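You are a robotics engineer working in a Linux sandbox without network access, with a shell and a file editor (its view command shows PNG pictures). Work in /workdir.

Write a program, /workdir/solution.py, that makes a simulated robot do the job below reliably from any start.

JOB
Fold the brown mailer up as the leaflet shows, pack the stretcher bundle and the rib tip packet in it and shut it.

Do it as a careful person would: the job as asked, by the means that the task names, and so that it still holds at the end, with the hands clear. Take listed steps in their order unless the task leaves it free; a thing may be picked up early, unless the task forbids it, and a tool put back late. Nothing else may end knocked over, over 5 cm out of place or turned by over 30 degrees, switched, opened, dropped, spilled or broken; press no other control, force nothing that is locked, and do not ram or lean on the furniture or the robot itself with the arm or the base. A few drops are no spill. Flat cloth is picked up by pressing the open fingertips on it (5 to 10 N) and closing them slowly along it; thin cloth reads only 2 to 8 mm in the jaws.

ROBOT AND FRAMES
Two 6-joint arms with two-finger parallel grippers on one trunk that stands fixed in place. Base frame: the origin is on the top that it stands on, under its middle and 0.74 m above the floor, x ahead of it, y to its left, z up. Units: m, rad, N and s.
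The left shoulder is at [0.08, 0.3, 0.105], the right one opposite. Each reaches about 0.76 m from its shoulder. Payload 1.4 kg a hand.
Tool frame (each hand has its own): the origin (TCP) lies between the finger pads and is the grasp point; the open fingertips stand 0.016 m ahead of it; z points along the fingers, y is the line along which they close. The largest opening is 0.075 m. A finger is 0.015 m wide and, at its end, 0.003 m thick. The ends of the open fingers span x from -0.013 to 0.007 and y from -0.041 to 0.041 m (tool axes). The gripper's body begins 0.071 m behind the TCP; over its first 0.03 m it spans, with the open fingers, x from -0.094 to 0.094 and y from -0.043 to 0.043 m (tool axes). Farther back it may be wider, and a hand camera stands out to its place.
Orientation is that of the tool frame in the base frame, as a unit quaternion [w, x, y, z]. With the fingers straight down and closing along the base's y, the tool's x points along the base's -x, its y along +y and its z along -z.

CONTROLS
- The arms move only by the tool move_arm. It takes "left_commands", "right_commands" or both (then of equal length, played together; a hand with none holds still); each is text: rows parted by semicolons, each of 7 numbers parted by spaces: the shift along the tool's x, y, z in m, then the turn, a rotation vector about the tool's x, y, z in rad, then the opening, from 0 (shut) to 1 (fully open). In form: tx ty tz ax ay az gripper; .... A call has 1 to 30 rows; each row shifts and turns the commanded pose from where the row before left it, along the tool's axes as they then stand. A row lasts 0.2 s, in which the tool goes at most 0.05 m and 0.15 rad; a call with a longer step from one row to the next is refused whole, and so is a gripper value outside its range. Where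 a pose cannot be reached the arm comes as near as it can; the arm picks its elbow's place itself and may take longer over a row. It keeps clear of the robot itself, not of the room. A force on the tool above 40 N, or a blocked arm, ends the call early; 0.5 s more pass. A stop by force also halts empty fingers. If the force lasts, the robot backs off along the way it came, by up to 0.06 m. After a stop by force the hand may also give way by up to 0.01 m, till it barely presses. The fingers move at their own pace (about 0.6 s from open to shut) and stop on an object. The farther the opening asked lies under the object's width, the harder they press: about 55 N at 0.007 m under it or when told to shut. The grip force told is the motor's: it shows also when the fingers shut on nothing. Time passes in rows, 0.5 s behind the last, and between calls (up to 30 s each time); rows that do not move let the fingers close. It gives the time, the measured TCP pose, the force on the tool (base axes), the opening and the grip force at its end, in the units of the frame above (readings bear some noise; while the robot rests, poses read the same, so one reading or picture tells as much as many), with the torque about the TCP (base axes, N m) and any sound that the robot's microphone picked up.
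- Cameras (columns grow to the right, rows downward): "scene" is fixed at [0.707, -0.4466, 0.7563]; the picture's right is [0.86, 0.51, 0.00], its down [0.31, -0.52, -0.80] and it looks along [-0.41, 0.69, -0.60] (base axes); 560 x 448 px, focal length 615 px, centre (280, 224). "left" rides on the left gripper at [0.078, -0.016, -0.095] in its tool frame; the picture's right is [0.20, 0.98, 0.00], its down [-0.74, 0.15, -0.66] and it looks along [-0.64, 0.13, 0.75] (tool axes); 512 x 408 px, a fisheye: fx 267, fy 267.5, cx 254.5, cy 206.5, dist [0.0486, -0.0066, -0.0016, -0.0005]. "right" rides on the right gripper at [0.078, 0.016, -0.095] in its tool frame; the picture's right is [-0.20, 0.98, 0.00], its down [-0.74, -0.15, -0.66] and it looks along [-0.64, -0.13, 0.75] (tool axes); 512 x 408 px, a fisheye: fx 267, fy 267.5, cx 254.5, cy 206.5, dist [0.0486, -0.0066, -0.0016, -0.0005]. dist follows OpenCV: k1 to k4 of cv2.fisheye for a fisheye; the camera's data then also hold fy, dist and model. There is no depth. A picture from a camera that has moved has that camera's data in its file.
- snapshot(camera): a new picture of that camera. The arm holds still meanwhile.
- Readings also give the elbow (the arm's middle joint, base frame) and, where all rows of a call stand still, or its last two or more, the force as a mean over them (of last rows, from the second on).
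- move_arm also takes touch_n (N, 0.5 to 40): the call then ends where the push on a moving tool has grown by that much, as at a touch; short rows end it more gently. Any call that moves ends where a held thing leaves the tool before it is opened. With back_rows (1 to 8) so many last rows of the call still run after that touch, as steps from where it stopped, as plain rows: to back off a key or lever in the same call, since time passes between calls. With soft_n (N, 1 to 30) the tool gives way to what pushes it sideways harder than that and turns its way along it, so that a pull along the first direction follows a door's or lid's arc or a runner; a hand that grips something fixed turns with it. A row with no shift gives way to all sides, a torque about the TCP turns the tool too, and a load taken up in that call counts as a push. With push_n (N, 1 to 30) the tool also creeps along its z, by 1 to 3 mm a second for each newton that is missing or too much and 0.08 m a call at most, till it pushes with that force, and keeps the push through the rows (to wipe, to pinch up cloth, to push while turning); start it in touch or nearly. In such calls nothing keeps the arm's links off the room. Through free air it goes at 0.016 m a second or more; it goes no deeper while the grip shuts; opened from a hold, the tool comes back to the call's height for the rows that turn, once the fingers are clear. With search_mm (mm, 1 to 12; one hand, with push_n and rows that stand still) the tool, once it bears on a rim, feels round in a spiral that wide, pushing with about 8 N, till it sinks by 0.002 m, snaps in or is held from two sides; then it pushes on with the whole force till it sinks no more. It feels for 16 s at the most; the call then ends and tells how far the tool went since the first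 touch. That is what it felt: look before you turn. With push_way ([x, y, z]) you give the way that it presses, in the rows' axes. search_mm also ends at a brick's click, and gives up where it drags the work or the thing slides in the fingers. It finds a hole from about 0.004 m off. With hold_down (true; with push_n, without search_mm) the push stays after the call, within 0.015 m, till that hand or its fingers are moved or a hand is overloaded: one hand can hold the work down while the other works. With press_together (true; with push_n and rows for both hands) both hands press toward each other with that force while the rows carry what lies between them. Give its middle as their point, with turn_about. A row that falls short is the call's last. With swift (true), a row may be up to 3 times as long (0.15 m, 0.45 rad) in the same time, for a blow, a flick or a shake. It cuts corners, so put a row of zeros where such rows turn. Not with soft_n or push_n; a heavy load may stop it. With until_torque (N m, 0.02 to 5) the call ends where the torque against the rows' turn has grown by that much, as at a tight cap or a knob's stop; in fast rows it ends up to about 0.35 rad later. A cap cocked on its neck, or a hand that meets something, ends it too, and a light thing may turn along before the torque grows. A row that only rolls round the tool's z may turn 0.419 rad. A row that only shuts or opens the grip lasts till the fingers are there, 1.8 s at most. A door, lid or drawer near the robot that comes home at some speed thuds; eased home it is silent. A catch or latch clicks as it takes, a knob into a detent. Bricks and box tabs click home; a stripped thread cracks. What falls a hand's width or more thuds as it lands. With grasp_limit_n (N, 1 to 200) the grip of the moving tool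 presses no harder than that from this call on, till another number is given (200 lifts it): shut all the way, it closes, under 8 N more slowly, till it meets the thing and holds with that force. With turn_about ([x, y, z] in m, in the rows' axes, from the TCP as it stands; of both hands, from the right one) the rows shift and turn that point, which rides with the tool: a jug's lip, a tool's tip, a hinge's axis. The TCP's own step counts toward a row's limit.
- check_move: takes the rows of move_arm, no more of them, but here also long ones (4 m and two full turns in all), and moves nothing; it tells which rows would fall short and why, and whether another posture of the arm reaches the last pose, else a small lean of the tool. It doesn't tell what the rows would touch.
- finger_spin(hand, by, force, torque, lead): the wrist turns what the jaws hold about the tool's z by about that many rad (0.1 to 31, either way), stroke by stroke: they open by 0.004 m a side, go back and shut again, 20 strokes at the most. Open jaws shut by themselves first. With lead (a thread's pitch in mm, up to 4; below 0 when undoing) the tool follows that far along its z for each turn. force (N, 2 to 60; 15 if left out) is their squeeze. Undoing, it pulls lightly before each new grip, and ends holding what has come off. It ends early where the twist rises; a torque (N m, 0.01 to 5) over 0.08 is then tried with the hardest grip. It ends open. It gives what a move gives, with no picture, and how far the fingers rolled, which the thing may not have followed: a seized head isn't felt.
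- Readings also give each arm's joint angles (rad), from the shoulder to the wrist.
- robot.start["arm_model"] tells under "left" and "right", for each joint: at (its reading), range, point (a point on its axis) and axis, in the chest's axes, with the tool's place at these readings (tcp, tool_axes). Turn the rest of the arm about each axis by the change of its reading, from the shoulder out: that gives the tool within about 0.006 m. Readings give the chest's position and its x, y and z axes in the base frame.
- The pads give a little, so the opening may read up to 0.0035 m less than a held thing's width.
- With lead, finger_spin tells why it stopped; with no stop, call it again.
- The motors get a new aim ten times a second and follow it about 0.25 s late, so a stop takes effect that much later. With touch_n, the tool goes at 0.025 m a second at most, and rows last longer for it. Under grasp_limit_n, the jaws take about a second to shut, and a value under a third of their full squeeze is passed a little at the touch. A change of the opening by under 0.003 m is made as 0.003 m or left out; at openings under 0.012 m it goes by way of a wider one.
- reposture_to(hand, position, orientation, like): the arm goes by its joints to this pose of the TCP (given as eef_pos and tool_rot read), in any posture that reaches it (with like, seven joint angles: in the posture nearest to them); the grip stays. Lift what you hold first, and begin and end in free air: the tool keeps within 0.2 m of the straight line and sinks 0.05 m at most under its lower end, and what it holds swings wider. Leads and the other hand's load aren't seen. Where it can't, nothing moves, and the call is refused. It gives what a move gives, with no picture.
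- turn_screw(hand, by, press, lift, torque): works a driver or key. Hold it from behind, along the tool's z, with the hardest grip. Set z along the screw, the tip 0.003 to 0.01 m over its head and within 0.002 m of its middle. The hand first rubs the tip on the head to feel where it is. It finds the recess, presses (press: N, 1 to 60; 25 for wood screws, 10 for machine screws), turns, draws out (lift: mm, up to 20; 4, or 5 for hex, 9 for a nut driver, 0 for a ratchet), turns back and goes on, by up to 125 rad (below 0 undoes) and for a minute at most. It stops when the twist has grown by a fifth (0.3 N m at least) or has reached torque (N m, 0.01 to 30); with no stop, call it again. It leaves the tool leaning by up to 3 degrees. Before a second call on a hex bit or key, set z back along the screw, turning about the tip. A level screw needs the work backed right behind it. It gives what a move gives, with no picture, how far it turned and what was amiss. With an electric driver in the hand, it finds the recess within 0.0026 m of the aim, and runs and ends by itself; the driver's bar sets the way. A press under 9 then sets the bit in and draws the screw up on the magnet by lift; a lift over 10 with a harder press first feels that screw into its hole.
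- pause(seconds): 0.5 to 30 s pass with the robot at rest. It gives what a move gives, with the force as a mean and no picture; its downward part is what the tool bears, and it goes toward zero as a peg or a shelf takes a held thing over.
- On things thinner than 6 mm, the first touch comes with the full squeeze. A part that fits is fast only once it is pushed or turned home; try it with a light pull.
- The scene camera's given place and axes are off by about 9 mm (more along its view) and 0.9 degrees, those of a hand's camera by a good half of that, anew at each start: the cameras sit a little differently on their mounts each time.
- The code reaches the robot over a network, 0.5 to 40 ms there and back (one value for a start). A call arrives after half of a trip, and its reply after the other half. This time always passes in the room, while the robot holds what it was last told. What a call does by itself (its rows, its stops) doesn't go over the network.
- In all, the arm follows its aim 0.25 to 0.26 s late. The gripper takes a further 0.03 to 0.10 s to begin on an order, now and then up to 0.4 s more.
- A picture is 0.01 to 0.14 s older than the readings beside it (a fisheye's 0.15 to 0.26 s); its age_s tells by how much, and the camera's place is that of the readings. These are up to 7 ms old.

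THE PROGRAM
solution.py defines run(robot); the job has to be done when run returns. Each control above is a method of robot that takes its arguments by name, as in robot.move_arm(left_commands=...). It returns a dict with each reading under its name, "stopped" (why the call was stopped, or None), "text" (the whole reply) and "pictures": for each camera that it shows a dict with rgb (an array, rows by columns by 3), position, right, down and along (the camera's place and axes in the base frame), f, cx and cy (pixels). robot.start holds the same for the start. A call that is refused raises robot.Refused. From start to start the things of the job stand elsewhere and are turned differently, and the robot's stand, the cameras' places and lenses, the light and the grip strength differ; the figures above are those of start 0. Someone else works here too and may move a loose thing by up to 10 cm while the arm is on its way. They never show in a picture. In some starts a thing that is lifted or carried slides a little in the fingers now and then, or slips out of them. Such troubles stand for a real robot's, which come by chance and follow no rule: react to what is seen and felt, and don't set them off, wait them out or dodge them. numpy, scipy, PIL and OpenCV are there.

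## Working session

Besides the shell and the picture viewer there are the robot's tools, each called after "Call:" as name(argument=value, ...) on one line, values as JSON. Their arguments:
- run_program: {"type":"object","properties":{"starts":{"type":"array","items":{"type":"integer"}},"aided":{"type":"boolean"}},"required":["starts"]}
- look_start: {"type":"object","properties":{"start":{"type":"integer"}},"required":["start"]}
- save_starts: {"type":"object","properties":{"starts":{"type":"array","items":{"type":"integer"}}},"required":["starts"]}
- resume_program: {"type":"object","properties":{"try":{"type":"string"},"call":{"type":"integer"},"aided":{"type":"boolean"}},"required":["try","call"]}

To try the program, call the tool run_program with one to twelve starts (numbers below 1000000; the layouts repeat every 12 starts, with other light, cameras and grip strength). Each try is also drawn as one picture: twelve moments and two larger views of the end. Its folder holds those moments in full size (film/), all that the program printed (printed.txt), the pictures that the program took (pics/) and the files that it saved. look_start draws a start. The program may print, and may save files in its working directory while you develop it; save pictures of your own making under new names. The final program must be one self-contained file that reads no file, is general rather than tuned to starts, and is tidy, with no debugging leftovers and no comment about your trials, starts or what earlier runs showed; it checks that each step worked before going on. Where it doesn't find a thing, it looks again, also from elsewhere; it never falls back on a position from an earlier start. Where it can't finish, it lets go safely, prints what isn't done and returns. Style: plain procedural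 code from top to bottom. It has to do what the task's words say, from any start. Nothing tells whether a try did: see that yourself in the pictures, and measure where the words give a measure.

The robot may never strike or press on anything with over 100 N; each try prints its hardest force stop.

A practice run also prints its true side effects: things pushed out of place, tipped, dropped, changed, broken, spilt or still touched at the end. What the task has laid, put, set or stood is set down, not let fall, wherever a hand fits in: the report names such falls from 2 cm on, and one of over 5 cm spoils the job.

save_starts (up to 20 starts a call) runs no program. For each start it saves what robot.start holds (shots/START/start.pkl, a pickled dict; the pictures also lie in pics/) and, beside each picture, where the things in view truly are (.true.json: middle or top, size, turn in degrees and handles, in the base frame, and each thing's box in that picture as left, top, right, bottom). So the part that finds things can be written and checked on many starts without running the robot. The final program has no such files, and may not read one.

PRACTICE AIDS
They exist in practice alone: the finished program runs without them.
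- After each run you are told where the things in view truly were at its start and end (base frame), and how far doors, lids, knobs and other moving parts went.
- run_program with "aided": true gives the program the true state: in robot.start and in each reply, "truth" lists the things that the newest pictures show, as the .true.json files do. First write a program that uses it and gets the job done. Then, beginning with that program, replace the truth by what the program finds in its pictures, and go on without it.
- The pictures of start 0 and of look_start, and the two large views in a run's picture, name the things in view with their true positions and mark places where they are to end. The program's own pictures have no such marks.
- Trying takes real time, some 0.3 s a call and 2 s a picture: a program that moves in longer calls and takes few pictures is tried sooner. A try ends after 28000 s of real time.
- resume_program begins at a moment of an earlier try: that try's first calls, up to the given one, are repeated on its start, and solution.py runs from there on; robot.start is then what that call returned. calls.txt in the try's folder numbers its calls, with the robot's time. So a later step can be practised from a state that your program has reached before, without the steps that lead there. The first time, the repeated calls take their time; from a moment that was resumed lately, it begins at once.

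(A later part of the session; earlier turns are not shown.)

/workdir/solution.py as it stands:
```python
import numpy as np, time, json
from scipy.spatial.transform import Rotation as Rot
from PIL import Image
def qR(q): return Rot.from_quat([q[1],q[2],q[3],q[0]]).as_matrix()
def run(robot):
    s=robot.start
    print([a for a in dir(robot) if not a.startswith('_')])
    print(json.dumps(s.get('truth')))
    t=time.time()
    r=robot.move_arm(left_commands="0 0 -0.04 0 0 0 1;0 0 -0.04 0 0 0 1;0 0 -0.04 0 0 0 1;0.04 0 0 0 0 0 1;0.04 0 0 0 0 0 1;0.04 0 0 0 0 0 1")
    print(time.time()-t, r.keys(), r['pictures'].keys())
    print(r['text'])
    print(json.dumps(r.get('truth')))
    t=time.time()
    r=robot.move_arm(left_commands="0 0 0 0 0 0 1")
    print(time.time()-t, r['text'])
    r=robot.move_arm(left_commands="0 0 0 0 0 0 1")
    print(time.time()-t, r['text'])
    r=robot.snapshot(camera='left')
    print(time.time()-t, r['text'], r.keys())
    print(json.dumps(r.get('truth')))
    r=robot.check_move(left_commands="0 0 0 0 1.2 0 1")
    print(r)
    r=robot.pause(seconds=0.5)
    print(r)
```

Call:
run_program(starts=[5], aided=true)

```text
start 5: the program ran to its end; ended at 3 s after 6 calls; force stops 0; side effects: none; picture: runs/003_start5/film.png
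truly, at the start (base frame, m): brown mailer middle [0.166, 0.118, 0.002], turned 87.0 degrees; stretcher bundle middle [0.071, 0.634, 0.018], turned 77.0 degrees; brown mailer inside top [0.162, 0.118, 0.003], turned 87.0 degrees; rib tip packet middle [0.034, 0.496, 0.019], turned -12.0 degrees; brown mailer right front ear middle [0.258, 0.234, 0.002], turned to -0.0 degrees (shut 90.0, open 0.0); brown mailer right inner wall middle [0.178, 0.319, 0.002], turned to 0.0 degrees (shut 90.0, open 0.0); brown mailer right wall top middle [0.176, 0.285, 0.002], turned to 0.0 degrees (shut 90.0, open 0.0); brown mailer right outer wall middle [0.174, 0.25, 0.002], turned to -0.0 degrees (shut 90.0, open 0.0); brown mailer front wall middle [0.251, 0.113, 0.002], turned to 0.0 degrees (shut 90.0, open 0.0); brown mailer right back ear middle [0.09, 0.244, 0.002], turned to 0.0 degrees (shut 90.0, open 0.0); brown mailer left inner wall middle [0.154, -0.084, 0.002], turned to 0.0 degrees (shut 90.0, open 0.0); brown mailer left front ear middle [0.243, -0.008, 0.002], turned to -0.0 degrees (shut 90.0, open 0.0); brown mailer left wall top middle [0.156, -0.049, 0.002], turned to 0.0 degrees (shut 90.0, open 0.0); brown mailer back wall middle [0.081, 0.123, 0.002], turned to -0.0 degrees (shut 90.0, open 0.0); brown mailer left outer wall middle [0.158, -0.015, 0.002], turned to -0.0 degrees (shut 90.0, open 0.0); brown mailer right lid wing middle [0.004, 0.24, 0.002], turned to 0.0 degrees (shut 90.0, open 0.0)
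truly, at the end (base frame, m): brown mailer middle [0.166, 0.118, 0.002], turned 87.0 degrees; stretcher bundle middle [0.071, 0.634, 0.018], turned 77.0 degrees; brown mailer inside top [0.162, 0.118, 0.003], turned 87.0 degrees; rib tip packet middle [0.034, 0.496, 0.019], turned -12.0 degrees; brown mailer right front ear middle [0.258, 0.234, 0.002], turned to -0.0 degrees (shut 90.0, open 0.0); brown mailer right inner wall middle [0.178, 0.319, 0.002], turned to 0.0 degrees (shut 90.0, open 0.0); brown mailer right wall top middle [0.176, 0.285, 0.002], turned to 0.0 degrees (shut 90.0, open 0.0); brown mailer right outer wall middle [0.174, 0.25, 0.002], turned to -0.0 degrees (shut 90.0, open 0.0); brown mailer front wall middle [0.251, 0.113, 0.002], turned to 0.0 degrees (shut 90.0, open 0.0); brown mailer left inner wall middle [0.154, -0.084, 0.002], turned to 0.0 degrees (shut 90.0, open 0.0); brown mailer left front ear middle [0.243, -0.008, 0.002], turned to -0.0 degrees (shut 90.0, open 0.0); brown mailer right back ear middle [0.09, 0.244, 0.002], turned to 0.0 degrees (shut 90.0, open 0.0); brown mailer left wall top middle [0.156, -0.049, 0.002], turned to 0.0 degrees (shut 90.0, open 0.0); brown mailer left outer wall middle [0.158, -0.015, 0.002], turned to -0.0 degrees (shut 90.0, open 0.0); brown mailer back wall middle [0.081, 0.123, 0.002], turned to -0.0 degrees (shut 90.0, open 0.0); brown mailer right lid wing middle [0.004, 0.24, 0.002], turned to 0.0 degrees (shut 90.0, open 0.0)
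truly, parts that move: brown mailer right front ear turns from 90 (shut) to 0 (open) degrees: -0 at the start, -0 to -0 on the way, -0 at the end; brown mailer right inner wall turns from 90 (shut) to 0 (open) degrees: 0 at the start, 0 to 0 on the way, 0 at the end; brown mailer right wall top turns from 90 (shut) to 0 (open) degrees: 0 at the start, 0 to 0 on the way, 0 at the end; brown mailer right outer wall turns from 90 (shut) to 0 (open) degrees: -0 at the start, -0 to -0 on the way, -0 at the end; brown mailer front wall turns from 90 (shut) to 0 (open) degrees: 0 at the start, 0 to 0 on the way, 0 at the end; brown mailer right back ear turns from 90 (shut) to 0 (open) degrees: 0 at the start, 0 to 0 on the way, 0 at the end; brown mailer left inner wall turns from 90 (shut) to 0 (open) degrees: 0 at the start, 0 to 0 on the way, 0 at the end; brown mailer left front ear turns from 90 (shut) to 0 (open) degrees: -0 at the start, -0 to -0 on the way, -0 at the end
me': 'brown mailer right front ear', 'centre': [0.258, 0.234, 0.002], 'handles': [[0.255, 0.252, 0.002]], 'moves': 'turns', 'axis': [1.0, -0.06, 0.0], 'pivot': [0.258, 0.21, 0.002], 'now': -0.0, 'shut_open': [90.0, 0.0]}, {'name': 'brown mailer right inner wall', 'centre': [0.178, 0.319, 0.002], 'handles': [[0.18, 0.342, 0.002]], 'moves': 'turns', 'axis': [1.0, -0.06, 0.0], 'pivot': [0.177, 0.288, 0.002], 'now': 0.0, 'shut_open': [90.0, 0.0]}, {'name': 'brown mailer right wall top', 'centre': [0.176, 0.285, 0.002], 'moves': 'turns', 'axis': [1.0, -0.06, 0.0], 'pivot': [0.176, 0.281, 0.002], 'now': 0.0, 'shut_open': [90.0, 0.0]}, {'name': 'brown mailer right outer wall', 'centre': [0.174, 0.25, 0.002], 'moves': 'turns', 'axis': [1.0, -0.06, 0.0], 'pivot': [0.172, 0.218, 0.002], 'now': -0.0, 'shut_open':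 [90.0, 0.0]}, {'name': 'brown mailer front wall', 'centre': [0.251, 0.113, 0.002], 'moves': 'turns', 'axis': [-0.06, -1.0, 0.0], 'pivot': [0.22, 0.114, 0.002], 'now': 0.0, 'shut_open': [90.0, 0.0]}, {'name': 'brown mailer left inner wall', 'centre': [0.154, -0.084, 0.002], 'handles': [[0.153, -0.107, 0.002]], 'moves': 'turns', 'axis': [-1.0, 0.06, 0.0], 'pivot': [0.156, -0.053, 0.002], 'now': 0.0, 'shut_open': [90.0, 0.0]}, {'name': 'brown mailer left front ear', 'centre': [0.243, -0.008, 0.002], 'handles': [[0.238, -0.026, 0.002]], 'moves': 'turns', 'axis': [-1.0, 0.06, 0.0], 'pivot': [0.247, 0.015, 0.002], 'now': -0.0, 'shut_open': [90.0, 0.0]}, {'name': 'brown mailer right back ear', 'centre': [0.09, 0.244, 0.002], 'handles': [[0.095, 0.262, 0.002]], 'moves': 'turns', 'axis': [1.0, -0.06, 0.0], 'pivot': [0.086, 0.22, 0.002], 'now': 0.0, 'shut_open': [90.0, 0.0]}, {'name': 'brown mailer left wall top', 'centre': [0.156, -0.049, 0.002], 'moves': 'turns', 'axis': [-1.0, 0.06, 0.0], 'pivot': [0.157, -0.046, 0.002], 'now': 0.0, 'shut_open': [90.0, 0.0]}, {'name': 'brown mailer left outer wall', 'centre': [0.158, -0.015, 0.002], 'moves': 'turns', 'axis': [-1.0, 0.06, 0.0], 'pivot': [0.16, 0.017, 0.002], 'now': -0.0, 'shut_open': [90.0, 0.0]}, {'name': 'brown mailer back wall', 'centre': [0.081, 0.123, 0.002], 'moves': 'turns', 'axis': [0.06, 1.0, 0.0], 'pivot': [0.112, 0.121, 0.002], 'now': -0.0, 'shut_open': [90.0, 0.0]}, {'name': 'brown mailer right lid wing', 'centre': [0.004, 0.24, 0.002], 'handles': [[-0.005, 0.264, 0.002]], 'moves': 'turns', 'axis': [1.0, -0.06, 0.0], 'pivot': [0.004, 0.217, 0.002], 'now': 0.0, 'shut_open': [90.0, 0.0]}], 'pictures': {}}
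```

```bash
cd /workdir; ls -R runs/003_start5 | head -40; cut -c1-700 runs/003_start5/printed.txt | head -120; cat runs/003_start5/calls.txt; python3 -c "
import sys,pkgutil
print([m.name for m in pkgutil.iter_modules() if 'site-packages' in str(m.module_finder)])
import cv2,scipy,numpy; print(cv2.__version__,scipy.__version__,numpy.__version__)"
```

```text
runs/003_start5:
calls.txt
film
film.png
pics
printed.txt
solution.py

runs/003_start5/film:
00_0s.png
01_0s.png
02_0s.png
03_0s.png
04_0s.png
05_0s.png
06_3s.png
07_3s.png
08_3s.png
09_3s.png
10_3s.png
11_3s.png

runs/003_start5/pics:
000_left.json
000_left.png
000_right.json
000_right.png
000_scene.json
000_scene.png
004_left.json
004_left.png
['Refused', 'start']
[{"name": "brown mailer", "centre": [0.166, 0.118, 0.002], "size": [0.201, 0.108, 0.003], "yaw": 87.0, "tilt": 0, "foot_top_z": [0.0, 0.003]}, {"name": "stretcher bundle", "centre": [0.071, 0.634, 0.018], "size": [0.144, 0.022, 0.018], "yaw": 77.0, "tilt": 0, "foot_top_z": [0.009, 0.027]}, {"name": "brown mailer inside", "top": [0.162, 0.118, 0.003], "size": [0.157, 0.081], "yaw": 87.0}, {"name": "rib tip packet", "centre": [0.034, 0.496, 0.019], "size": [0.07, 0.045, 0.019], "yaw": -12.0, "tilt": 0, "foot_top_z": [0.009, 0.028]}, {"name": "brown mailer right front ear", "centre": [0.258, 0.234, 0.002], "handles": [[0.255, 0.252, 0.002]], "moves": "turns", "axis": [1.0, -0.06, 0.0], "pivot":
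0.8879556655883789 dict_keys(['stopped', 'text', 'time_s', 'left_eef_pos', 'left_tool_rot', 'left_contact_force', 'left_moment', 'left_width', 'left_gripper_force', 'left_joint angles', 'left_elbow', 'left hand out of reach, approached as far as the arm can', 'right_eef_pos', 'right_tool_rot', 'right_contact_force', 'right_moment', 'right_width', 'right_gripper_force', 'right_joint angles', 'right_elbow', "left joints allow a turn about the tool's z of", 'chest position', 'chest axes', 'truth', 'pictures']) dict_keys([])
time_s: 1.0
left_eef_pos: [0.3968, 0.2944, 0.1522]
left_tool_rot: [-0.001, 0.0, 1.0, -0.004]
left_contact_force: [-6.9, 0.1, -4.0]
left_moment: [-0.01, -0.05, 0.06]
left_width: 0.0749
left_gripper_force: 0.1
left_joint angles: [0.01, 0.445, 0.0, 1.169, 1.529, 1.562, 0.01]
left_elbow: [0.1941, 0.299, 0.3431]
left hand out of reach, approached as far as the arm can: row 2 (row 2: joint 4 at its end (1 is at the shoulder); short by 0.042 m and 0.0 rad)
right_eef_pos: [0.3968, -0.2944, 0.1195]
right_tool_rot: [-0.015, 0.002, 1.0, 0.004]
right_contact_force: [0.8, 0.1, 0.2]
right_moment: [0.04, 0.01, -0.03]
right_width: 0.0749
right_gripper_force: 0.0
right_joint angles: [0.01, 0.457, 0.0, 1.288, 1.426, 1.562, 0.014]
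right_elbow: [0.1959, -0.2989, 0.342]
left joints allow a turn about the tool's z of: [2.094, -2.094]
chest position: [-0.0001, -0.0, 0.1051]
chest axes: [[1.0, 0.0, 0.0], [0.0, 1.0, 0.0], [0.0, 0.0, 1.0]]
[{"name": "brown mailer", "centre": [0.166, 0.118, 0.002], "size": [0.201, 0.108, 0.003], "yaw": 87.0, "tilt": 0, "foot_top_z": [0.0, 0.003]}, {"name": "stretcher bundle", "centre": [0.071, 0.634, 0.018], "size": [0.144, 0.022, 0.018], "yaw": 77.0, "tilt": 0, "foot_top_z": [0.009, 0.027]}, {"name": "brown mailer inside", "top": [0.162, 0.118, 0.003], "size": [0.157, 0.081], "yaw": 87.0}, {"name": "rib tip packet", "centre": [0.034, 0.496, 0.019], "size": [0.07, 0.045, 0.019], "yaw": -12.0, "tilt": 0, "foot_top_z": [0.009, 0.028]}, {"name": "brown mailer right front ear", "centre": [0.258, 0.234, 0.002], "handles": [[0.255, 0.252, 0.002]], "moves": "turns", "axis": [1.0, -0.06, 0.0], "pivot":
0.5334713459014893 time_s: 1.7
left_eef_pos: [0.3969, 0.2939, 0.1523]
left_tool_rot: [0.0, 0.001, 1.0, -0.004]
left_contact_force: [-4.0, 0.1, -2.6]
left_mean force: [-5.0, -0.35, -2.79]
left_moment: [0.01, -0.07, -0.02]
left_width: 0.0749
left_gripper_force: 0.0
left_joint angles: [0.012, 0.445, 0.0, 1.169, 1.527, 1.562, 0.01]
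left_elbow: [0.194, 0.2981, 0.3429]
right_eef_pos: [0.3968, -0.2944, 0.1195]
right_tool_rot: [-0.015, 0.002, 1.0, 0.004]
right_contact_force: [0.5, 0.0, 0.0]
right_mean force: [0.0, -0.11, -0.12]
right_moment: [-0.02, -0.04, 0.01]
right_width: 0.0749
right_gripper_force: 0.1
right_joint angles: [0.01, 0.457, 0.0, 1.288, 1.426, 1.562, 0.014]
right_elbow: [0.197, -0.2989, 0.342]
left joints allow a turn about the tool's z of: [2.094, -2.094]
chest position: [-0.0001, -0.0, 0.1051]
chest axes: [[1.0, 0.0, 0.0], [0.0, 1.0, 0.0], [0.0, 0.0, 1.0]]
0.99349045753479 time_s: 2.4
left_eef_pos: [0.3969, 0.2939, 0.1523]
left_tool_rot: [0.0, 0.001, 1.0, -0.004]
left_contact_force: [-4.8, 0.5, -2.7]
left_mean force: [-4.16, -0.04, -2.14]
left_moment: [-0.02, -0.04, -0.01]
left_width: 0.0749
left_gripper_force: 0.0
left_joint angles: [0.012, 0.445, 0.0, 1.169, 1.527, 1.562, 0.01]
left_elbow: [0.194, 0.2981, 0.3429]
right_eef_pos: [0.3968, -0.2944, 0.1195]
right_tool_rot: [-0.015, 0.002, 1.0, 0.004]
right_contact_force: [-0.8, 0.5, 0.5]
right_mean force: [0.04, 0.21, -0.02]
right_moment: [-0.01, -0.01, -0.05]
right_width: 0.0749
right_gripper_force: 0.0
right_joint angles: [0.01, 0.457, 0.0, 1.288, 1.426, 1.562, 0.014]
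right_elbow: [0.197, -0.2989, 0.342]
left joints allow a turn about the tool's z of: [2.094, -2.094]
chest position: [-0.0001, -0.0, 0.1051]
chest axes: [[1.0, 0.0, 0.0], [0.0, 1.0, 0.0], [0.0, 0.0, 1.0]]
2.1514732837677 taken dict_keys(['stopped', 'text', 'taken', 'truth', 'pictures'])
[{"name": "brown mailer", "centre": [0.166, 0.118, 0.002], "size": [0.201, 0.108, 0.003], "yaw": 87.0, "tilt": 0, "foot_top_z": [0.0, 0.003]}, {"name": "stretcher bundle", "centre": [0.071, 0.634, 0.018], "size": [0.144, 0.022, 0.018], "yaw": 77.0, "tilt": 0, "foot_top_z": [0.009, 0.027]}, {"name": "brown mailer inside", "top": [0.162, 0.118, 0.003], "size": [0.157, 0.081], "yaw": 87.0}, {"name": "rib tip packet", "centre": [0.034, 0.496, 0.019], "size": [0.07, 0.045, 0.019], "yaw": -12.0, "tilt": 0, "foot_top_z": [0.009, 0.028]}, {"name": "brown mailer right front ear", "centre": [0.258, 0.234, 0.002], "handles": [[0.255, 0.252, 0.002]], "moves": "turns", "axis": [1.0, -0.06, 0.0], "pivot":
{'stopped': None, 'text': 'left hand would fall short: row 1 (row 1: joint 4 at its end (1 is at the shoulder); short by 0.002 m and 1.187 rad; no clear posture reaches the last pose from here)', 'left hand would fall short': 'row 1 (row 1: joint 4 at its end (1 is at the shoulder); short by 0.002 m and 1.187 rad; no clear posture reaches the last pose from here)', 'truth': [{'name': 'brown mailer', 'centre': [0.166, 0.118, 0.002], 'size': [0.201, 0.108, 0.003], 'yaw': 87.0, 'tilt': 0, 'foot_top_z': [0.0, 0.003]}, {'name': 'stretcher bundle', 'centre': [0.071, 0.634, 0.018], 'size': [0.144, 0.022, 0.018], 'yaw': 77.0, 'tilt': 0, 'foot_top_z': [0.009, 0.027]}, {'name': 'brown mailer inside', 
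{'stopped': None, 'text': 'time_s: 3.4\nleft_eef_pos: [0.3969, 0.2939, 0.1523]\nleft_tool_rot: [0.0, 0.001, 1.0, -0.004]\nleft_contact_force: [-4.4, 0.2, -1.8]\nleft_mean force: [-4.47, 0.15, -2.15]\nleft_moment: [-0.01, -0.03, 0.01]\nleft_width: 0.0749\nleft_gripper_force: 0.0\nleft_joint angles: [0.012, 0.445, 0.0, 1.169, 1.527, 1.562, 0.01]\nleft_elbow: [0.194, 0.2981, 0.3429]\nright_eef_pos: [0.3968, -0.2944, 0.1195]\nright_tool_rot: [-0.015, 0.002, 1.0, 0.004]\nright_contact_force: [0.7, -0.1, 0.5]\nright_mean force: [0.04, 0.11, -0.06]\nright_moment: [0.03, -0.03, 0.01]\nright_width: 0.0749\nright_gripper_force: 0.1\nright_joint angles: [0.01, 0.457, 0.0, 1.288, 1.426, 1.562, 0.014]\nr
1 1.0 s move_arm
2 1.7 s move_arm
3 2.4 s move_arm
4 2.4 s snapshot
5 2.4 s check_move
6 3.4 s pause
['OpenGL', 'PIL', 'absl', 'etils', 'fsspec', 'glfw', 'importlib_resources', 'mujoco', 'numpy', 'scipy', 'typing_extensions', 'zipp']
4.12.0 1.16.1 2.3.5
```

```bash
cd /workdir; python3 -c "import mujoco; print(mujoco.__version__)"; mkdir -p dev; cat > dev/rect.py <<'EOF'
import numpy as np, cv2, pickle, json, sys
def project(cam,P):
    d=np.asarray(P)-cam['position']
    x=d@cam['right'];y=d@cam['down'];z=d@cam['along']
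    if 'dist' in cam:
        r=np.hypot(x,y)+1e-12; th=np.arctan2(r,z); k=cam['dist']
        t=th*(1+k[0]*th**2+k[1]*th**4+k[2]*th**6+k[3]*th**8)
        return np.stack([cam['cx']+cam['f']*t*x/r,cam['cy']+cam['fy']*t*y/r],-1)
    return np.stack([cam['cx']+cam['f']*x/z,cam['cy']+cam['f']*y/z],-1)
def top(cam,x0,x1,y0,y1,res,z=0.003):
    X,Y=np.meshgrid(np.arange(x1,x0,-res),np.arange(y1,y0,-res),indexing='ij')
    uv=project(cam,np.stack([X,Y,np.full_like(X,z)],-1)).astype(np.float32)
    return cv2.remap(cam['rgb'],uv[...,0],uv[...,1],cv2.INTER_CUBIC)
if __name__=='__main__':
    ims=[]
    for s in range(12):
        st=pickle.load(open(f'shots/{s}/start.pkl','rb'))
        im=top(st['pictures']['scene'],-0.3,0.5,-0.5,0.8,0.0025,0).copy()
        for x in (0,0.1,0.2,0.3,0.4): cv2.line(im,(0,int((0.5-x)/0.0025)),(520,int((0.5-x)/0.0025)),(255,0,0),1)
        for y in (-0.3,0,0.3,0.6): cv2.line(im,(int((0.8-y)/0.0025),0),(int((0.8-y)/0.0025),320),(255,0,0),1)
        cv2.putText(im,str(s),(5,20),0,0.8,(255,255,0),2)
        ims.append(im[:320,:520])
    W=np.vstack([np.hstack(ims[i*3:i*3+3]) for i in range(4)])
    cv2.imwrite('pics/tops.png',W[...,::-1])
EOF
python3 dev/rect.py; python3 -c "
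from PIL import Image
a=Image.open('shots/0/pics/000_scene.png').crop((0,30,200,280)).resize((800,1000),Image.LANCZOS)
b=Image.open('shots/7/pics/000_scene.png').crop((380,10,560,280)).resize((667,1000),Image.LANCZOS)
W=Image.new('RGB',(1467,1000));W.paste(a,(0,0));W.paste(b,(800,0));W.save('pics/leaf.png')"
```

```text
3.10.0
```

View /workdir/pics/tops.png

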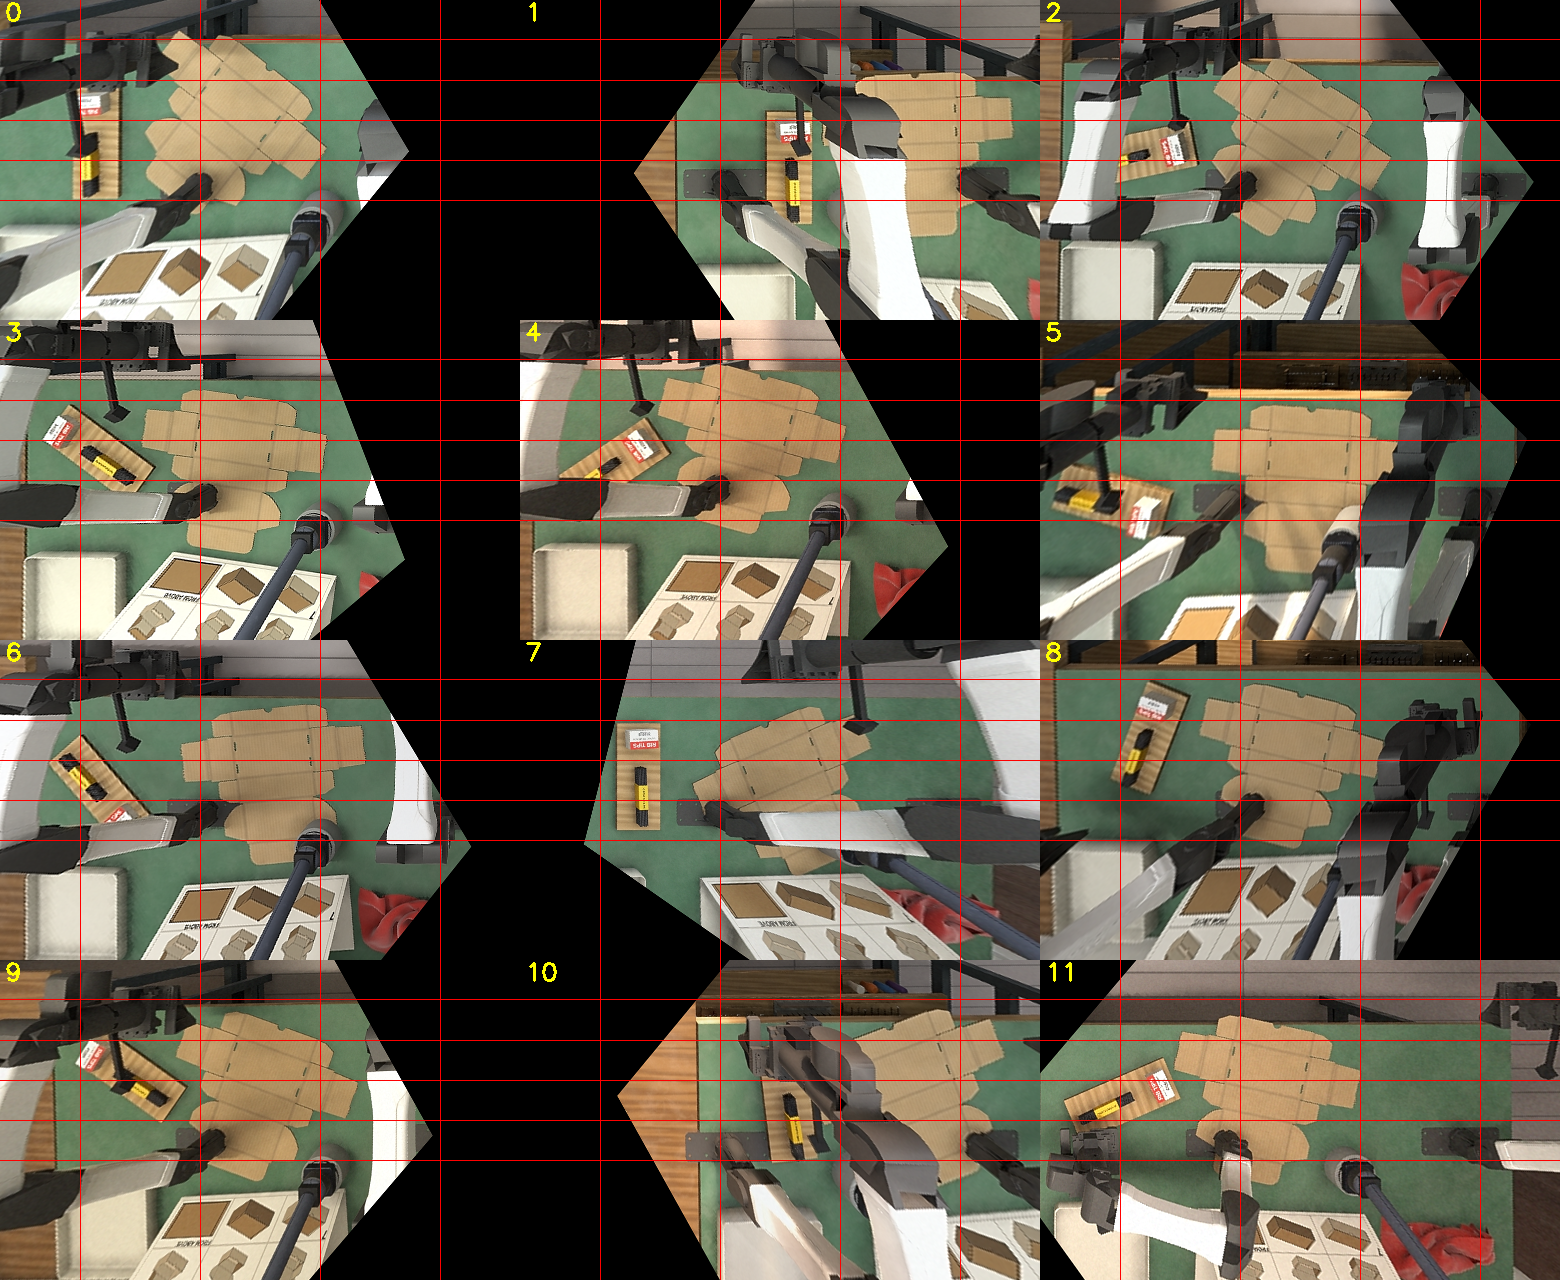

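View /workdir/pics/leaf.png

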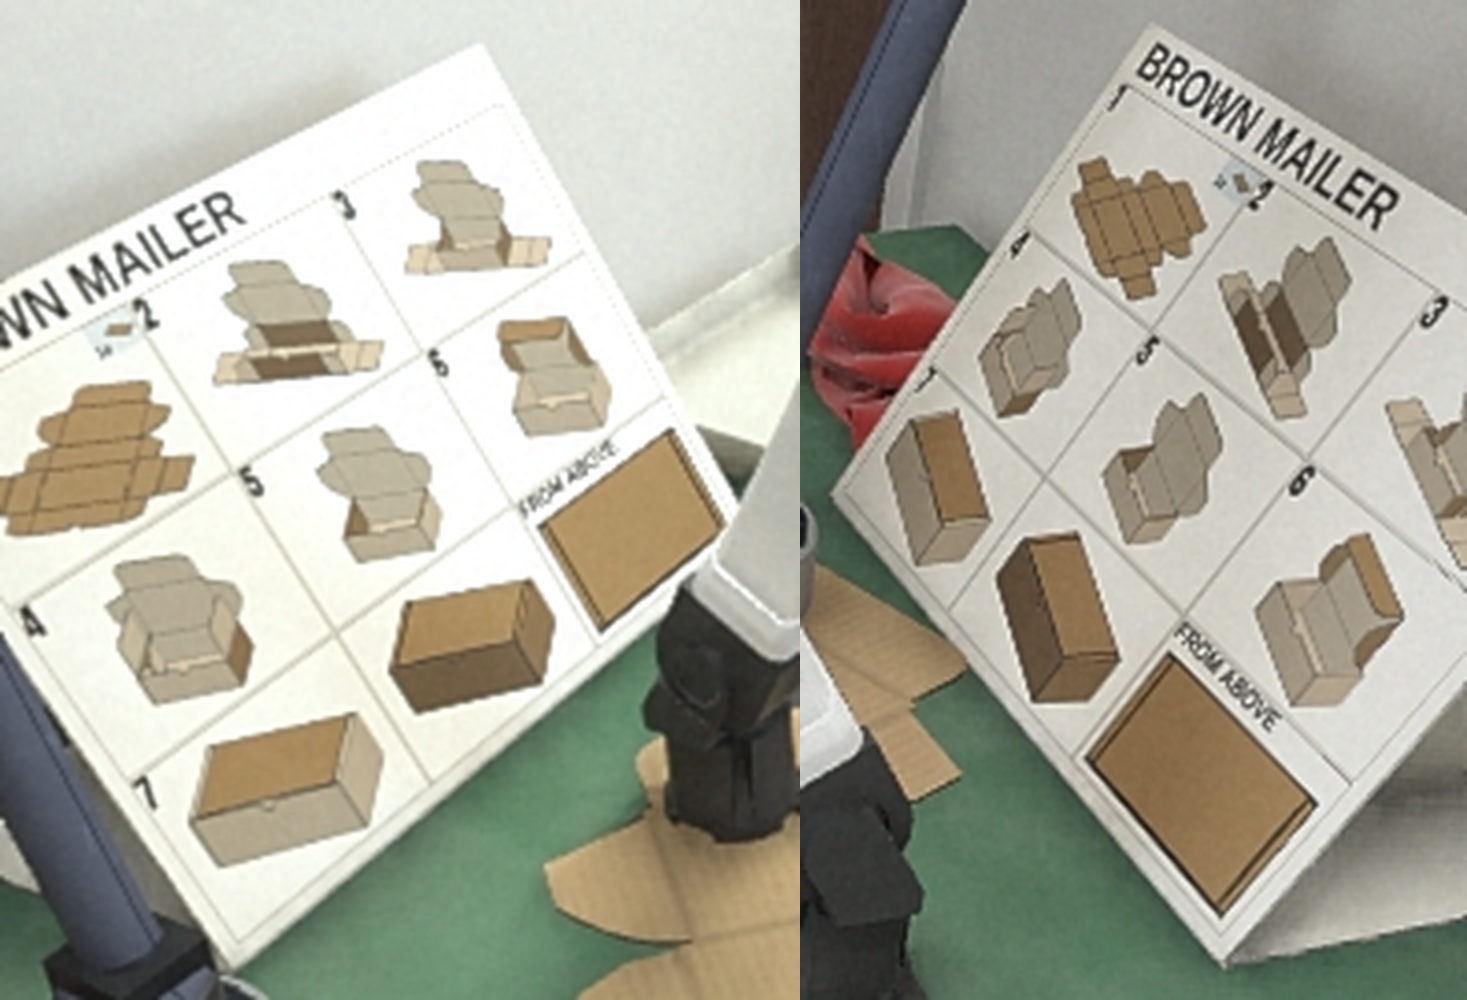

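```bash
cd /workdir
cat > dev/lib0.py <<'EOF'
import numpy as np, time, json, pickle, cv2
from scipy.spatial.transform import Rotation as Rot
SIDE={'left':1,'right':-1}
QLO=np.array([-2.583,-1.536,0.035,-1.536,0.035,-2.059]); QHI=np.array([3.019,2.059,3.054,1.536,3.107,2.059])
def Rx(a): c,s=np.cos(a),np.sin(a); return np.array([[1,0,0],[0,c,-s],[0,s,c]])
def Ry(a): c,s=np.cos(a),np.sin(a); return np.array([[c,0,s],[0,1,0],[-s,0,c]])
def Rz(a): c,s=np.cos(a),np.sin(a); return np.array([[c,-s,0],[s,c,0],[0,0,1]])
def qR(q): return Rot.from_quat([q[1],q[2],q[3],q[0]]).as_matrix()
def Rq(R): q=Rot.from_matrix(R).as_quat(); return [q[3],q[0],q[1],q[2]]
def rv(R): return Rot.from_matrix(R).as_rotvec()
def vr(v): return Rot.from_rotvec(v).as_matrix()
def V(*a): return np.array(a,float)
def unit(v): v=np.asarray(v,float); return v/np.linalg.norm(v)
rad=np.radians; deg=np.degrees
L2=0.264; L3=np.hypot(0.245,0.06); A3=np.arctan2(0.06,0.245); L4=0.074; L6=0.1663; OX=0.044
def fk(h,q,full=False):
    s=SIDE[h]; R1=Rz(-s*q[0]); p2=V(0.06,0.3*s,0.105)+R1@V(0.02,0,0)
    R2=R1@Ry(q[1]); p3=p2+R2@V(0,0,L2); R3=R2@Ry(q[2]); p4=p3+R3@V(-0.06,0,0.245)
    R4=R3@Ry(q[3]); p5=p4+R4@V(0,0,L4); R5=R4@Rx(-s*(q[4]-np.pi/2)); R6=R5@Rz(-s*q[5])
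    p=p5+R6@V(OX,0,L6)
    if full: return [(p2,R2),(p3,R3),(p4,R4),(p5,R5),(p,R6)]
    return p,R6
def ik(h,p,R):
    s=SIDE[h]; W=p-R@V(OX,0,L6); d=W-V(0.06,0.3*s,0.105)
    yaw=np.arctan2(d[1],d[0]); M=Rz(-yaw)@R
    pitch=np.arctan2(M[0,2],M[2,2])%(2*np.pi)
    N=Ry(-pitch)@M; b=np.arctan2(-N[1,2],N[2,2]); K=Rx(-b)@N; c=np.arctan2(K[1,0],K[0,0])
    r=np.hypot(d[0],d[1])-0.02-L4*np.sin(pitch); z=d[2]-L4*np.cos(pitch)
    cs=(r*r+z*z-L2*L2-L3*L3)/(2*L2*L3)
    e=np.arccos(np.clip(cs,-1,1)); q2=np.arctan2(r,z)-np.arctan2(L3*np.sin(e),L2+L3*np.cos(e)); q3=e+A3
    q=V(-s*yaw,q2,q3,pitch-q2-q3,np.pi/2-s*b,-s*c)
    m=min((q-QLO).min(),(QHI-q).min(),(0.97-cs)*2)
    return q,m
def frame(z,y):
    z=unit(z); y=unit(np.asarray(y,float)-z*np.dot(y,z)); return np.column_stack([np.cross(y,z),y,z])
def down(yaw=0,pitch=0,roll=0):
    "yaw: heading of the gripper's back (-x); pitch>0 leans fingers along heading"
    return Rz(yaw)@Ry(np.pi-pitch)@Rx(roll)
class S: pass
G=S()
def init(robot):
    G.r=robot; G.last=robot.start; G.cmd={}; G.grip={}; G.log=[]; G.n=0; G.truth={}; G.shots=[]
    for h in SIDE:
        G.cmd[h]=meas(h); G.grip[h]=min(1.0,robot.start[h+'_width']/0.075)
    note(robot.start)
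def note(r):
    for t in r.get('truth',[]) or []: G.truth[t['name']]=t
def meas(h):
    return np.array(G.last[h+'_eef_pos']),qR(G.last[h+'_tool_rot'])
def joints(h):
    q=G.last[h+'_joint angles']; return np.array(q[:2]+q[3:])
def took(r):
    G.last=r; G.n+=1; note(r)
    G.log.append(dict(r={k:v for k,v in r.items() if k not in('pictures','text')},cmd=dict(G.cmd),grip=dict(G.grip)))
    for k,v in r.items():
        if v and ('reach' in k or k in('stopped',) or 'sound' in k or 'heard' in k): print('  !',G.n,k,str(v)[:200])
def steps(a,b,step,turn):
    n=int(max(1,np.ceil(np.linalg.norm(b[0]-a[0])/step),np.ceil(np.linalg.norm(rv(a[1].T@b[1]))/turn)))
    w=rv(a[1].T@b[1])
    return [(a[0]+(b[0]-a[0])*i/n,a[1]@vr(w*i/n)) for i in range(1,n+1)]
def play(paths,**kw):
    "paths: hand -> list of (p,R[,grip])"
    n=max(len(p) for p in paths.values())
    for i0 in range(0,n,30):
        a={}
        for h,path in paths.items():
            rows=[]
            for i in range(i0,min(n,i0+30)):
                w=path[min(i,len(path)-1)]; p0,R0=G.cmd[h]
                if len(w)>2: G.grip[h]=w[2]
                rows.append(' '.join('%.5f'%v for v in [*(R0.T@(w[0]-p0)),*rv(R0.T@w[1]),G.grip[h]]))
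                G.cmd[h]=(np.array(w[0]),w[1])
            a[h+'_commands']=';'.join(rows)
        r=G.r.move_arm(**a,**kw); took(r)
        if r['stopped']: break
    return r
def path(h,way,step=0.04,turn=0.14):
    out=[]; a=G.cmd[h]
    for w in way:
        R=a[1] if w[1] is None else w[1]
        seg=steps(a,(np.array(w[0]),R),step,turn)
        out+=[s+tuple(w[2:]) for s in seg]; a=seg[-1]
    return out
def go(h,p,R=None,grip=None,step=0.04,turn=0.14,**kw):
    return play({h:path(h,[(p,R) if grip is None else (p,R,grip)],step,turn)},**kw)
def via(h,way,step=0.04,turn=0.14,**kw): return play({h:path(h,way,step,turn)},**kw)
def jump(h,p,R):
    r=G.r.reposture_to(hand=h,position=[float(v) for v in p],orientation=[float(v) for v in Rq(R)]); G.cmd[h]=(np.array(p),R); took(r); return r
def grip(h,g,**kw): return play({h:[G.cmd[h]+(g,)]},**kw)
def snap(c):
    r=G.r.snapshot(camera=c); G.n+=1; note(r); cam=r['pictures'][c]
    G.shots.append(dict(n=G.n,name=c,cam=cam,last={k:v for k,v in G.last.items() if k not in('pictures','text')},truth=r.get('truth'),cmd=dict(G.cmd)))
    return cam
def show(h,tag=''):
    p,R=meas(h); c=G.cmd[h]
    print(G.n,tag,h[0],'p',np.round(p*1000).astype(int),'err',np.round((p-c[0])*1000,1),np.round(deg(rv(R@c[1].T)),1),'F',G.last[h+'_contact_force'],'w',G.last[h+'_width'])
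def angles(tag=''):
    T=G.truth; m=T.get('brown mailer')
    now={t['name'] for t in G.last.get('truth',[])}
    print(G.n,tag,'box',m['centre'],m['yaw'],m['tilt'],' '.join('%s=%.0f'%(''.join(w[0] for w in n.split()[2:]),t['now']) for n,t in sorted(T.items()) if 'now' in t and n.startswith('brown') and abs(t['now'])>0.9))
def dump(): pickle.dump(dict(log=G.log,shots=G.shots),open('log.pkl','wb'))
EOF
cat > dev/mk.sh <<'EOF'
#!/bin/bash
# usage: mk.sh file... -> solution.py
cd /workdir; cat "$@" > solution.py; python3 -c "import ast;ast.parse(open('solution.py').read())"
EOF
chmod +x dev/mk.sh
cat > dev/e1.py <<'EOF'
def run(robot):
    init(robot)
    try:
        for h in SIDE:
            p,R=fk(h,joints(h)); print('fk err',(p-meas(h)[0])*1000,deg(rv(R@meas(h)[1].T)))
        jump('right',V(0.30,-0.15,0.14),down(rad(30))); show('right')
        snap('right')
        jump('left',V(0.22,0.2,0.14),down(rad(-40))); show('left')
        snap('left')
        for p,R in [(V(0.15,0.15,0.13),down(rad(-70))),(V(0.05,0.16,0.13),down(rad(-100))),(V(0.2,0.25,0.12),down(rad(0),rad(-25))),(V(0.1,0.1,0.12),down(rad(-150),rad(-25))),(V(0.1,0.1,0.16),down(rad(-170),rad(15)))]:
            print(ik('left',p,R))
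            go('left',p,R); show('left'); snap('left')
        go('left',V(0.25,0.2,0.1),down(rad(-30)),0); show('left'); snap('left'); snap('scene')
        for d in [V(0.002,0,0)]*4+[V(-0.002,0,0)]*6+[V(0,0.002,0)]*4+[V(0,-0.002,0)]*6+[V(0,0,0.002)]*4+[V(0,0,-0.002)]*6:
            go('left',G.cmd['left'][0]+d); show('left')
        go('left',V(0.2,0.15,0.035)); show('left')
        for i in range(12):
            go('left',G.cmd['left'][0]+V(0,0,-0.004)); show('left')
        snap('left'); snap('scene')
        for i in range(6):
            go('left',G.cmd['left'][0]+V(0.01,-0.01,0)); show('left'); angles()
        snap('scene')
        go('left',G.cmd['left'][0]+V(0,0,0.1)); show('left')
    finally: dump()
EOF
dev/mk.sh dev/lib0.py dev/e1.py; cd dev; python3 -c "
from lib0 import *
for p,R in [(V(0.22,0.2,0.14),down(rad(-40))),(V(0.15,0.15,0.13),down(rad(-70))),(V(0.05,0.16,0.13),down(rad(-100))),(V(0.2,0.25,0.12),down(rad(0),rad(-25))),(V(0.1,0.1,0.12),down(rad(-150),rad(-25))),(V(0.1,0.1,0.16),down(rad(-170),rad(15)))]:
    q,m=ik('left',p,R); print(q.round(2),round(m,2),(fk('left',q)[0]-p).round(4))
print(ik('right',V(0.30,-0.15,0.14),down(rad(30))))
"
```

```text
[ 0.58 -0.15  1.9   1.39  1.57 -0.11] 0.15 [-0.  0.  0.]
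[ 1.07 -0.21  1.99  1.36  1.57 -0.15] 0.18 [0. 0. 0.]
[ 1.67 -0.34  2.08  1.4   1.57 -0.08] 0.14 [ 0. -0. -0.]
[0.2  0.07 1.94 1.56 1.49 0.18] -0.03 [ 0. -0. -0.]
[ 1.78  0.06  1.94  1.45  1.89 -0.78] 0.08 [ 0. -0.  0.]
[ 1.37 -0.24  1.88  1.52  1.31 -1.6 ] 0.02 [0. 0. 0.]
(array([0.55389065, 0.21119105, 1.53167111, 1.39873049, 1.57079633,
       0.03029188]), np.float64(0.1372695088205027))
```

Call:
run_program(starts=[5], aided=true)

```text
start 5: the program ran to its end; ended at 52 s after 70 calls; force stops 0; side effects: none; picture: runs/004_start5/film.png
truly, at the start (base frame, m): brown mailer middle [0.166, 0.118, 0.002], turned 87.0 degrees; stretcher bundle middle [0.071, 0.634, 0.018], turned 77.0 degrees; brown mailer inside top [0.162, 0.118, 0.003], turned 87.0 degrees; rib tip packet middle [0.034, 0.496, 0.019], turned -12.0 degrees; brown mailer right front ear middle [0.258, 0.234, 0.002], turned to -0.0 degrees (shut 90.0, open 0.0); brown mailer right inner wall middle [0.178, 0.319, 0.002], turned to 0.0 degrees (shut 90.0, open 0.0); brown mailer right wall top middle [0.176, 0.285, 0.002], turned to 0.0 degrees (shut 90.0, open 0.0); brown mailer right outer wall middle [0.174, 0.25, 0.002], turned to -0.0 degrees (shut 90.0, open 0.0); brown mailer front wall middle [0.251, 0.113, 0.002], turned to 0.0 degrees (shut 90.0, open 0.0); brown mailer right back ear middle [0.09, 0.244, 0.002], turned to 0.0 degrees (shut 90.0, open 0.0); brown mailer left inner wall middle [0.154, -0.084, 0.002], turned to 0.0 degrees (shut 90.0, open 0.0); brown mailer left front ear middle [0.243, -0.008, 0.002], turned to -0.0 degrees (shut 90.0, open 0.0); brown mailer left wall top middle [0.156, -0.049, 0.002], turned to 0.0 degrees (shut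 90.0, open 0.0); brown mailer back wall middle [0.081, 0.123, 0.002], turned to -0.0 degrees (shut 90.0, open 0.0); brown mailer left outer wall middle [0.158, -0.015, 0.002], turned to -0.0 degrees (shut 90.0, open 0.0); brown mailer right lid wing middle [0.004, 0.24, 0.002], turned to 0.0 degrees (shut 90.0, open 0.0)
truly, at the end (base frame, m): brown mailer middle [0.166, 0.118, 0.002], turned 87.0 degrees; stretcher bundle middle [0.071, 0.634, 0.018], turned 77.0 degrees; brown mailer inside top [0.162, 0.118, 0.003], turned 87.0 degrees; rib tip packet middle [0.034, 0.496, 0.019], turned -12.0 degrees; brown mailer right outer wall middle [0.174, 0.25, 0.002], turned to -0.0 degrees (shut 90.0, open 0.0); brown mailer right wall top middle [0.176, 0.285, 0.002], turned to 0.0 degrees (shut 90.0, open 0.0); brown mailer right front ear middle [0.258, 0.234, 0.002], turned to -0.0 degrees (shut 90.0, open 0.0); brown mailer right back ear middle [0.09, 0.244, 0.002], turned to 0.0 degrees (shut 90.0, open 0.0); brown mailer left front ear middle [0.243, -0.008, 0.002], turned to -0.0 degrees (shut 90.0, open 0.0); brown mailer left inner wall middle [0.154, -0.084, 0.002], turned to 0.0 degrees (shut 90.0, open 0.0); brown mailer right inner wall middle [0.178, 0.319, 0.002], turned to 0.0 degrees (shut 90.0, open 0.0); brown mailer front wall middle [0.251, 0.113, 0.002], turned to 0.0 degrees (shut 90.0, open 0.0); brown mailer back wall middle [0.081, 0.123, 0.002], turned to -0.0 degrees (shut 90.0, open 0.0); brown mailer left wall top middle [0.156, -0.049, 0.002], turned to 0.0 degrees (shut 90.0, open 0.0); brown mailer left outer wall middle [0.158, -0.015, 0.002], turned to -0.0 degrees (shut 90.0, open 0.0); brown mailer lid middle [-0.003, 0.128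, 0.002], turned to -0.0 degrees (shut 90.0, open 0.0)
truly, parts that move: brown mailer right front ear turns from 90 (shut) to 0 (open) degrees: -0 at the start, -0 to -0 on the way, -0 at the end; brown mailer right inner wall turns from 90 (shut) to 0 (open) degrees: 0 at the start, 0 to 0 on the way, 0 at the end; brown mailer right wall top turns from 90 (shut) to 0 (open) degrees: 0 at the start, 0 to 0 on the way, 0 at the end; brown mailer right outer wall turns from 90 (shut) to 0 (open) degrees: -0 at the start, -0 to -0 on the way, -0 at the end; brown mailer front wall turns from 90 (shut) to 0 (open) degrees: 0 at the start, 0 to 0 on the way, 0 at the end; brown mailer right back ear turns from 90 (shut) to 0 (open) degrees: 0 at the start, 0 to 0 on the way, 0 at the end; brown mailer left inner wall turns from 90 (shut) to 0 (open) degrees: 0 at the start, 0 to 0 on the way, 0 at the end; brown mailer left front ear turns from 90 (shut) to 0 (open) degrees: -0 at the start, -0 to -0 on the way, -0 at the end
[-65.7 110.6 104.4] [ -9.7  -3.5 -16.3] F [0.8, 0.7, 0.8] w 0.0
  ! 55 left hand out of reach, approached as far as the arm can row 1 (row 1: the arm would meet the robot's body; short by 0.003 m and 0.0 rad)
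55  l p [134 261 115] err [-65.7 110.6 108.4] [ -9.7  -3.5 -16.3] F [-0.3, -0.1, 1.2] w 0.0
  ! 56 left hand out of reach, approached as far as the arm can row 1 (row 1: the arm would meet the robot's body; short by 0.004 m and 0.0 rad)
56  l p [134 261 115] err [-65.7 110.6 112.4] [ -9.7  -3.5 -16.3] F [-0.1, 0.1, 0.3] w 0.0
  ! 57 left hand out of reach, approached as far as the arm can row 1 (row 1: the arm would meet the robot's body; short by 0.004 m and 0.0 rad)
57  l p [134 261 115] err [-65.7 110.6 116.4] [ -9.7  -3.5 -16.3] F [1.1, 0.3, 1.6] w 0.0
  ! 58 left hand out of reach, approached as far as the arm can row 1 (row 1: the arm would meet the robot's body; short by 0.004 m and 0.0 rad)
58  l p [134 261 115] err [-65.8 110.6 120.3] [ -9.7  -3.5 -16.3] F [0.2, 0.3, 1.6] w 0.0
  ! 59 left hand out of reach, approached as far as the arm can row 1 (row 1: the arm would meet the robot's body; short by 0.004 m and 0.0 rad)
59  l p [134 261 115] err [-65.8 110.6 124.3] [ -9.7  -3.4 -16.3] F [-0.1, 1.0, 1.7] w 0.0
  ! 60 left hand out of reach, approached as far as the arm can row 1 (row 1: the arm would meet the robot's body; short by 0.004 m and 0.0 rad)
60  l p [134 261 115] err [-65.8 110.6 128.3] [ -9.7  -3.4 -16.3] F [0.9, 0.2, 1.8] w 0.0
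63  l p [138 252 114] err [-71.7 111.7 127.5] [ -9.7  -2.7 -16.2] F [0.2, 2.8, -1.3] w 0.0
63  box [0.166, 0.118, 0.002] 87.0 0 
64  l p [145 239 117] err [-74.8 109.2 129.9] [ -9.7  -2.8 -16.3] F [-2.0, 3.8, -3.9] w 0.0
64  box [0.166, 0.118, 0.002] 87.0 0 
65  l p [151 227 118] err [-78.7 107.  131.1] [ -9.6  -2.7 -16.3] F [0.6, 3.3, -2.2] w 0.0
65  box [0.166, 0.118, 0.002] 87.0 0 
66  l p [159 215 121] err [-80.9 104.7 133.7] [ -9.6  -2.8 -16.3] F [-0.2, 2.0, -1.6] w 0.0
66  box [0.166, 0.118, 0.002] 87.0 0 
67  l p [164 202 123] err [-86.2 101.8 136.4] [ -9.6  -2.8 -16.3] F [-1.5, 2.9, -2.4] w 0.0
67  box [0.166, 0.118, 0.002] 87.0 0 
68  l p [171 189 125] err [-88.8  99.3 138.1] [ -9.6  -2.8 -16.3] F [-0.3, 1.6, -1.7] w 0.0
68  box [0.166, 0.118, 0.002] 87.0 0 
  ! 70 left hand out of reach, approached as far as the arm can row 3 (row 3: joint 4 at its end (1 is at the shoulder); short by 0.035 m and 0.0 rad)
70  l p [171 200 188] err [-89.2 110.1 100.8] [ -9.6  -3.3 -16.4] F [-3.3, -0.5, -2.2] w 0.0
```

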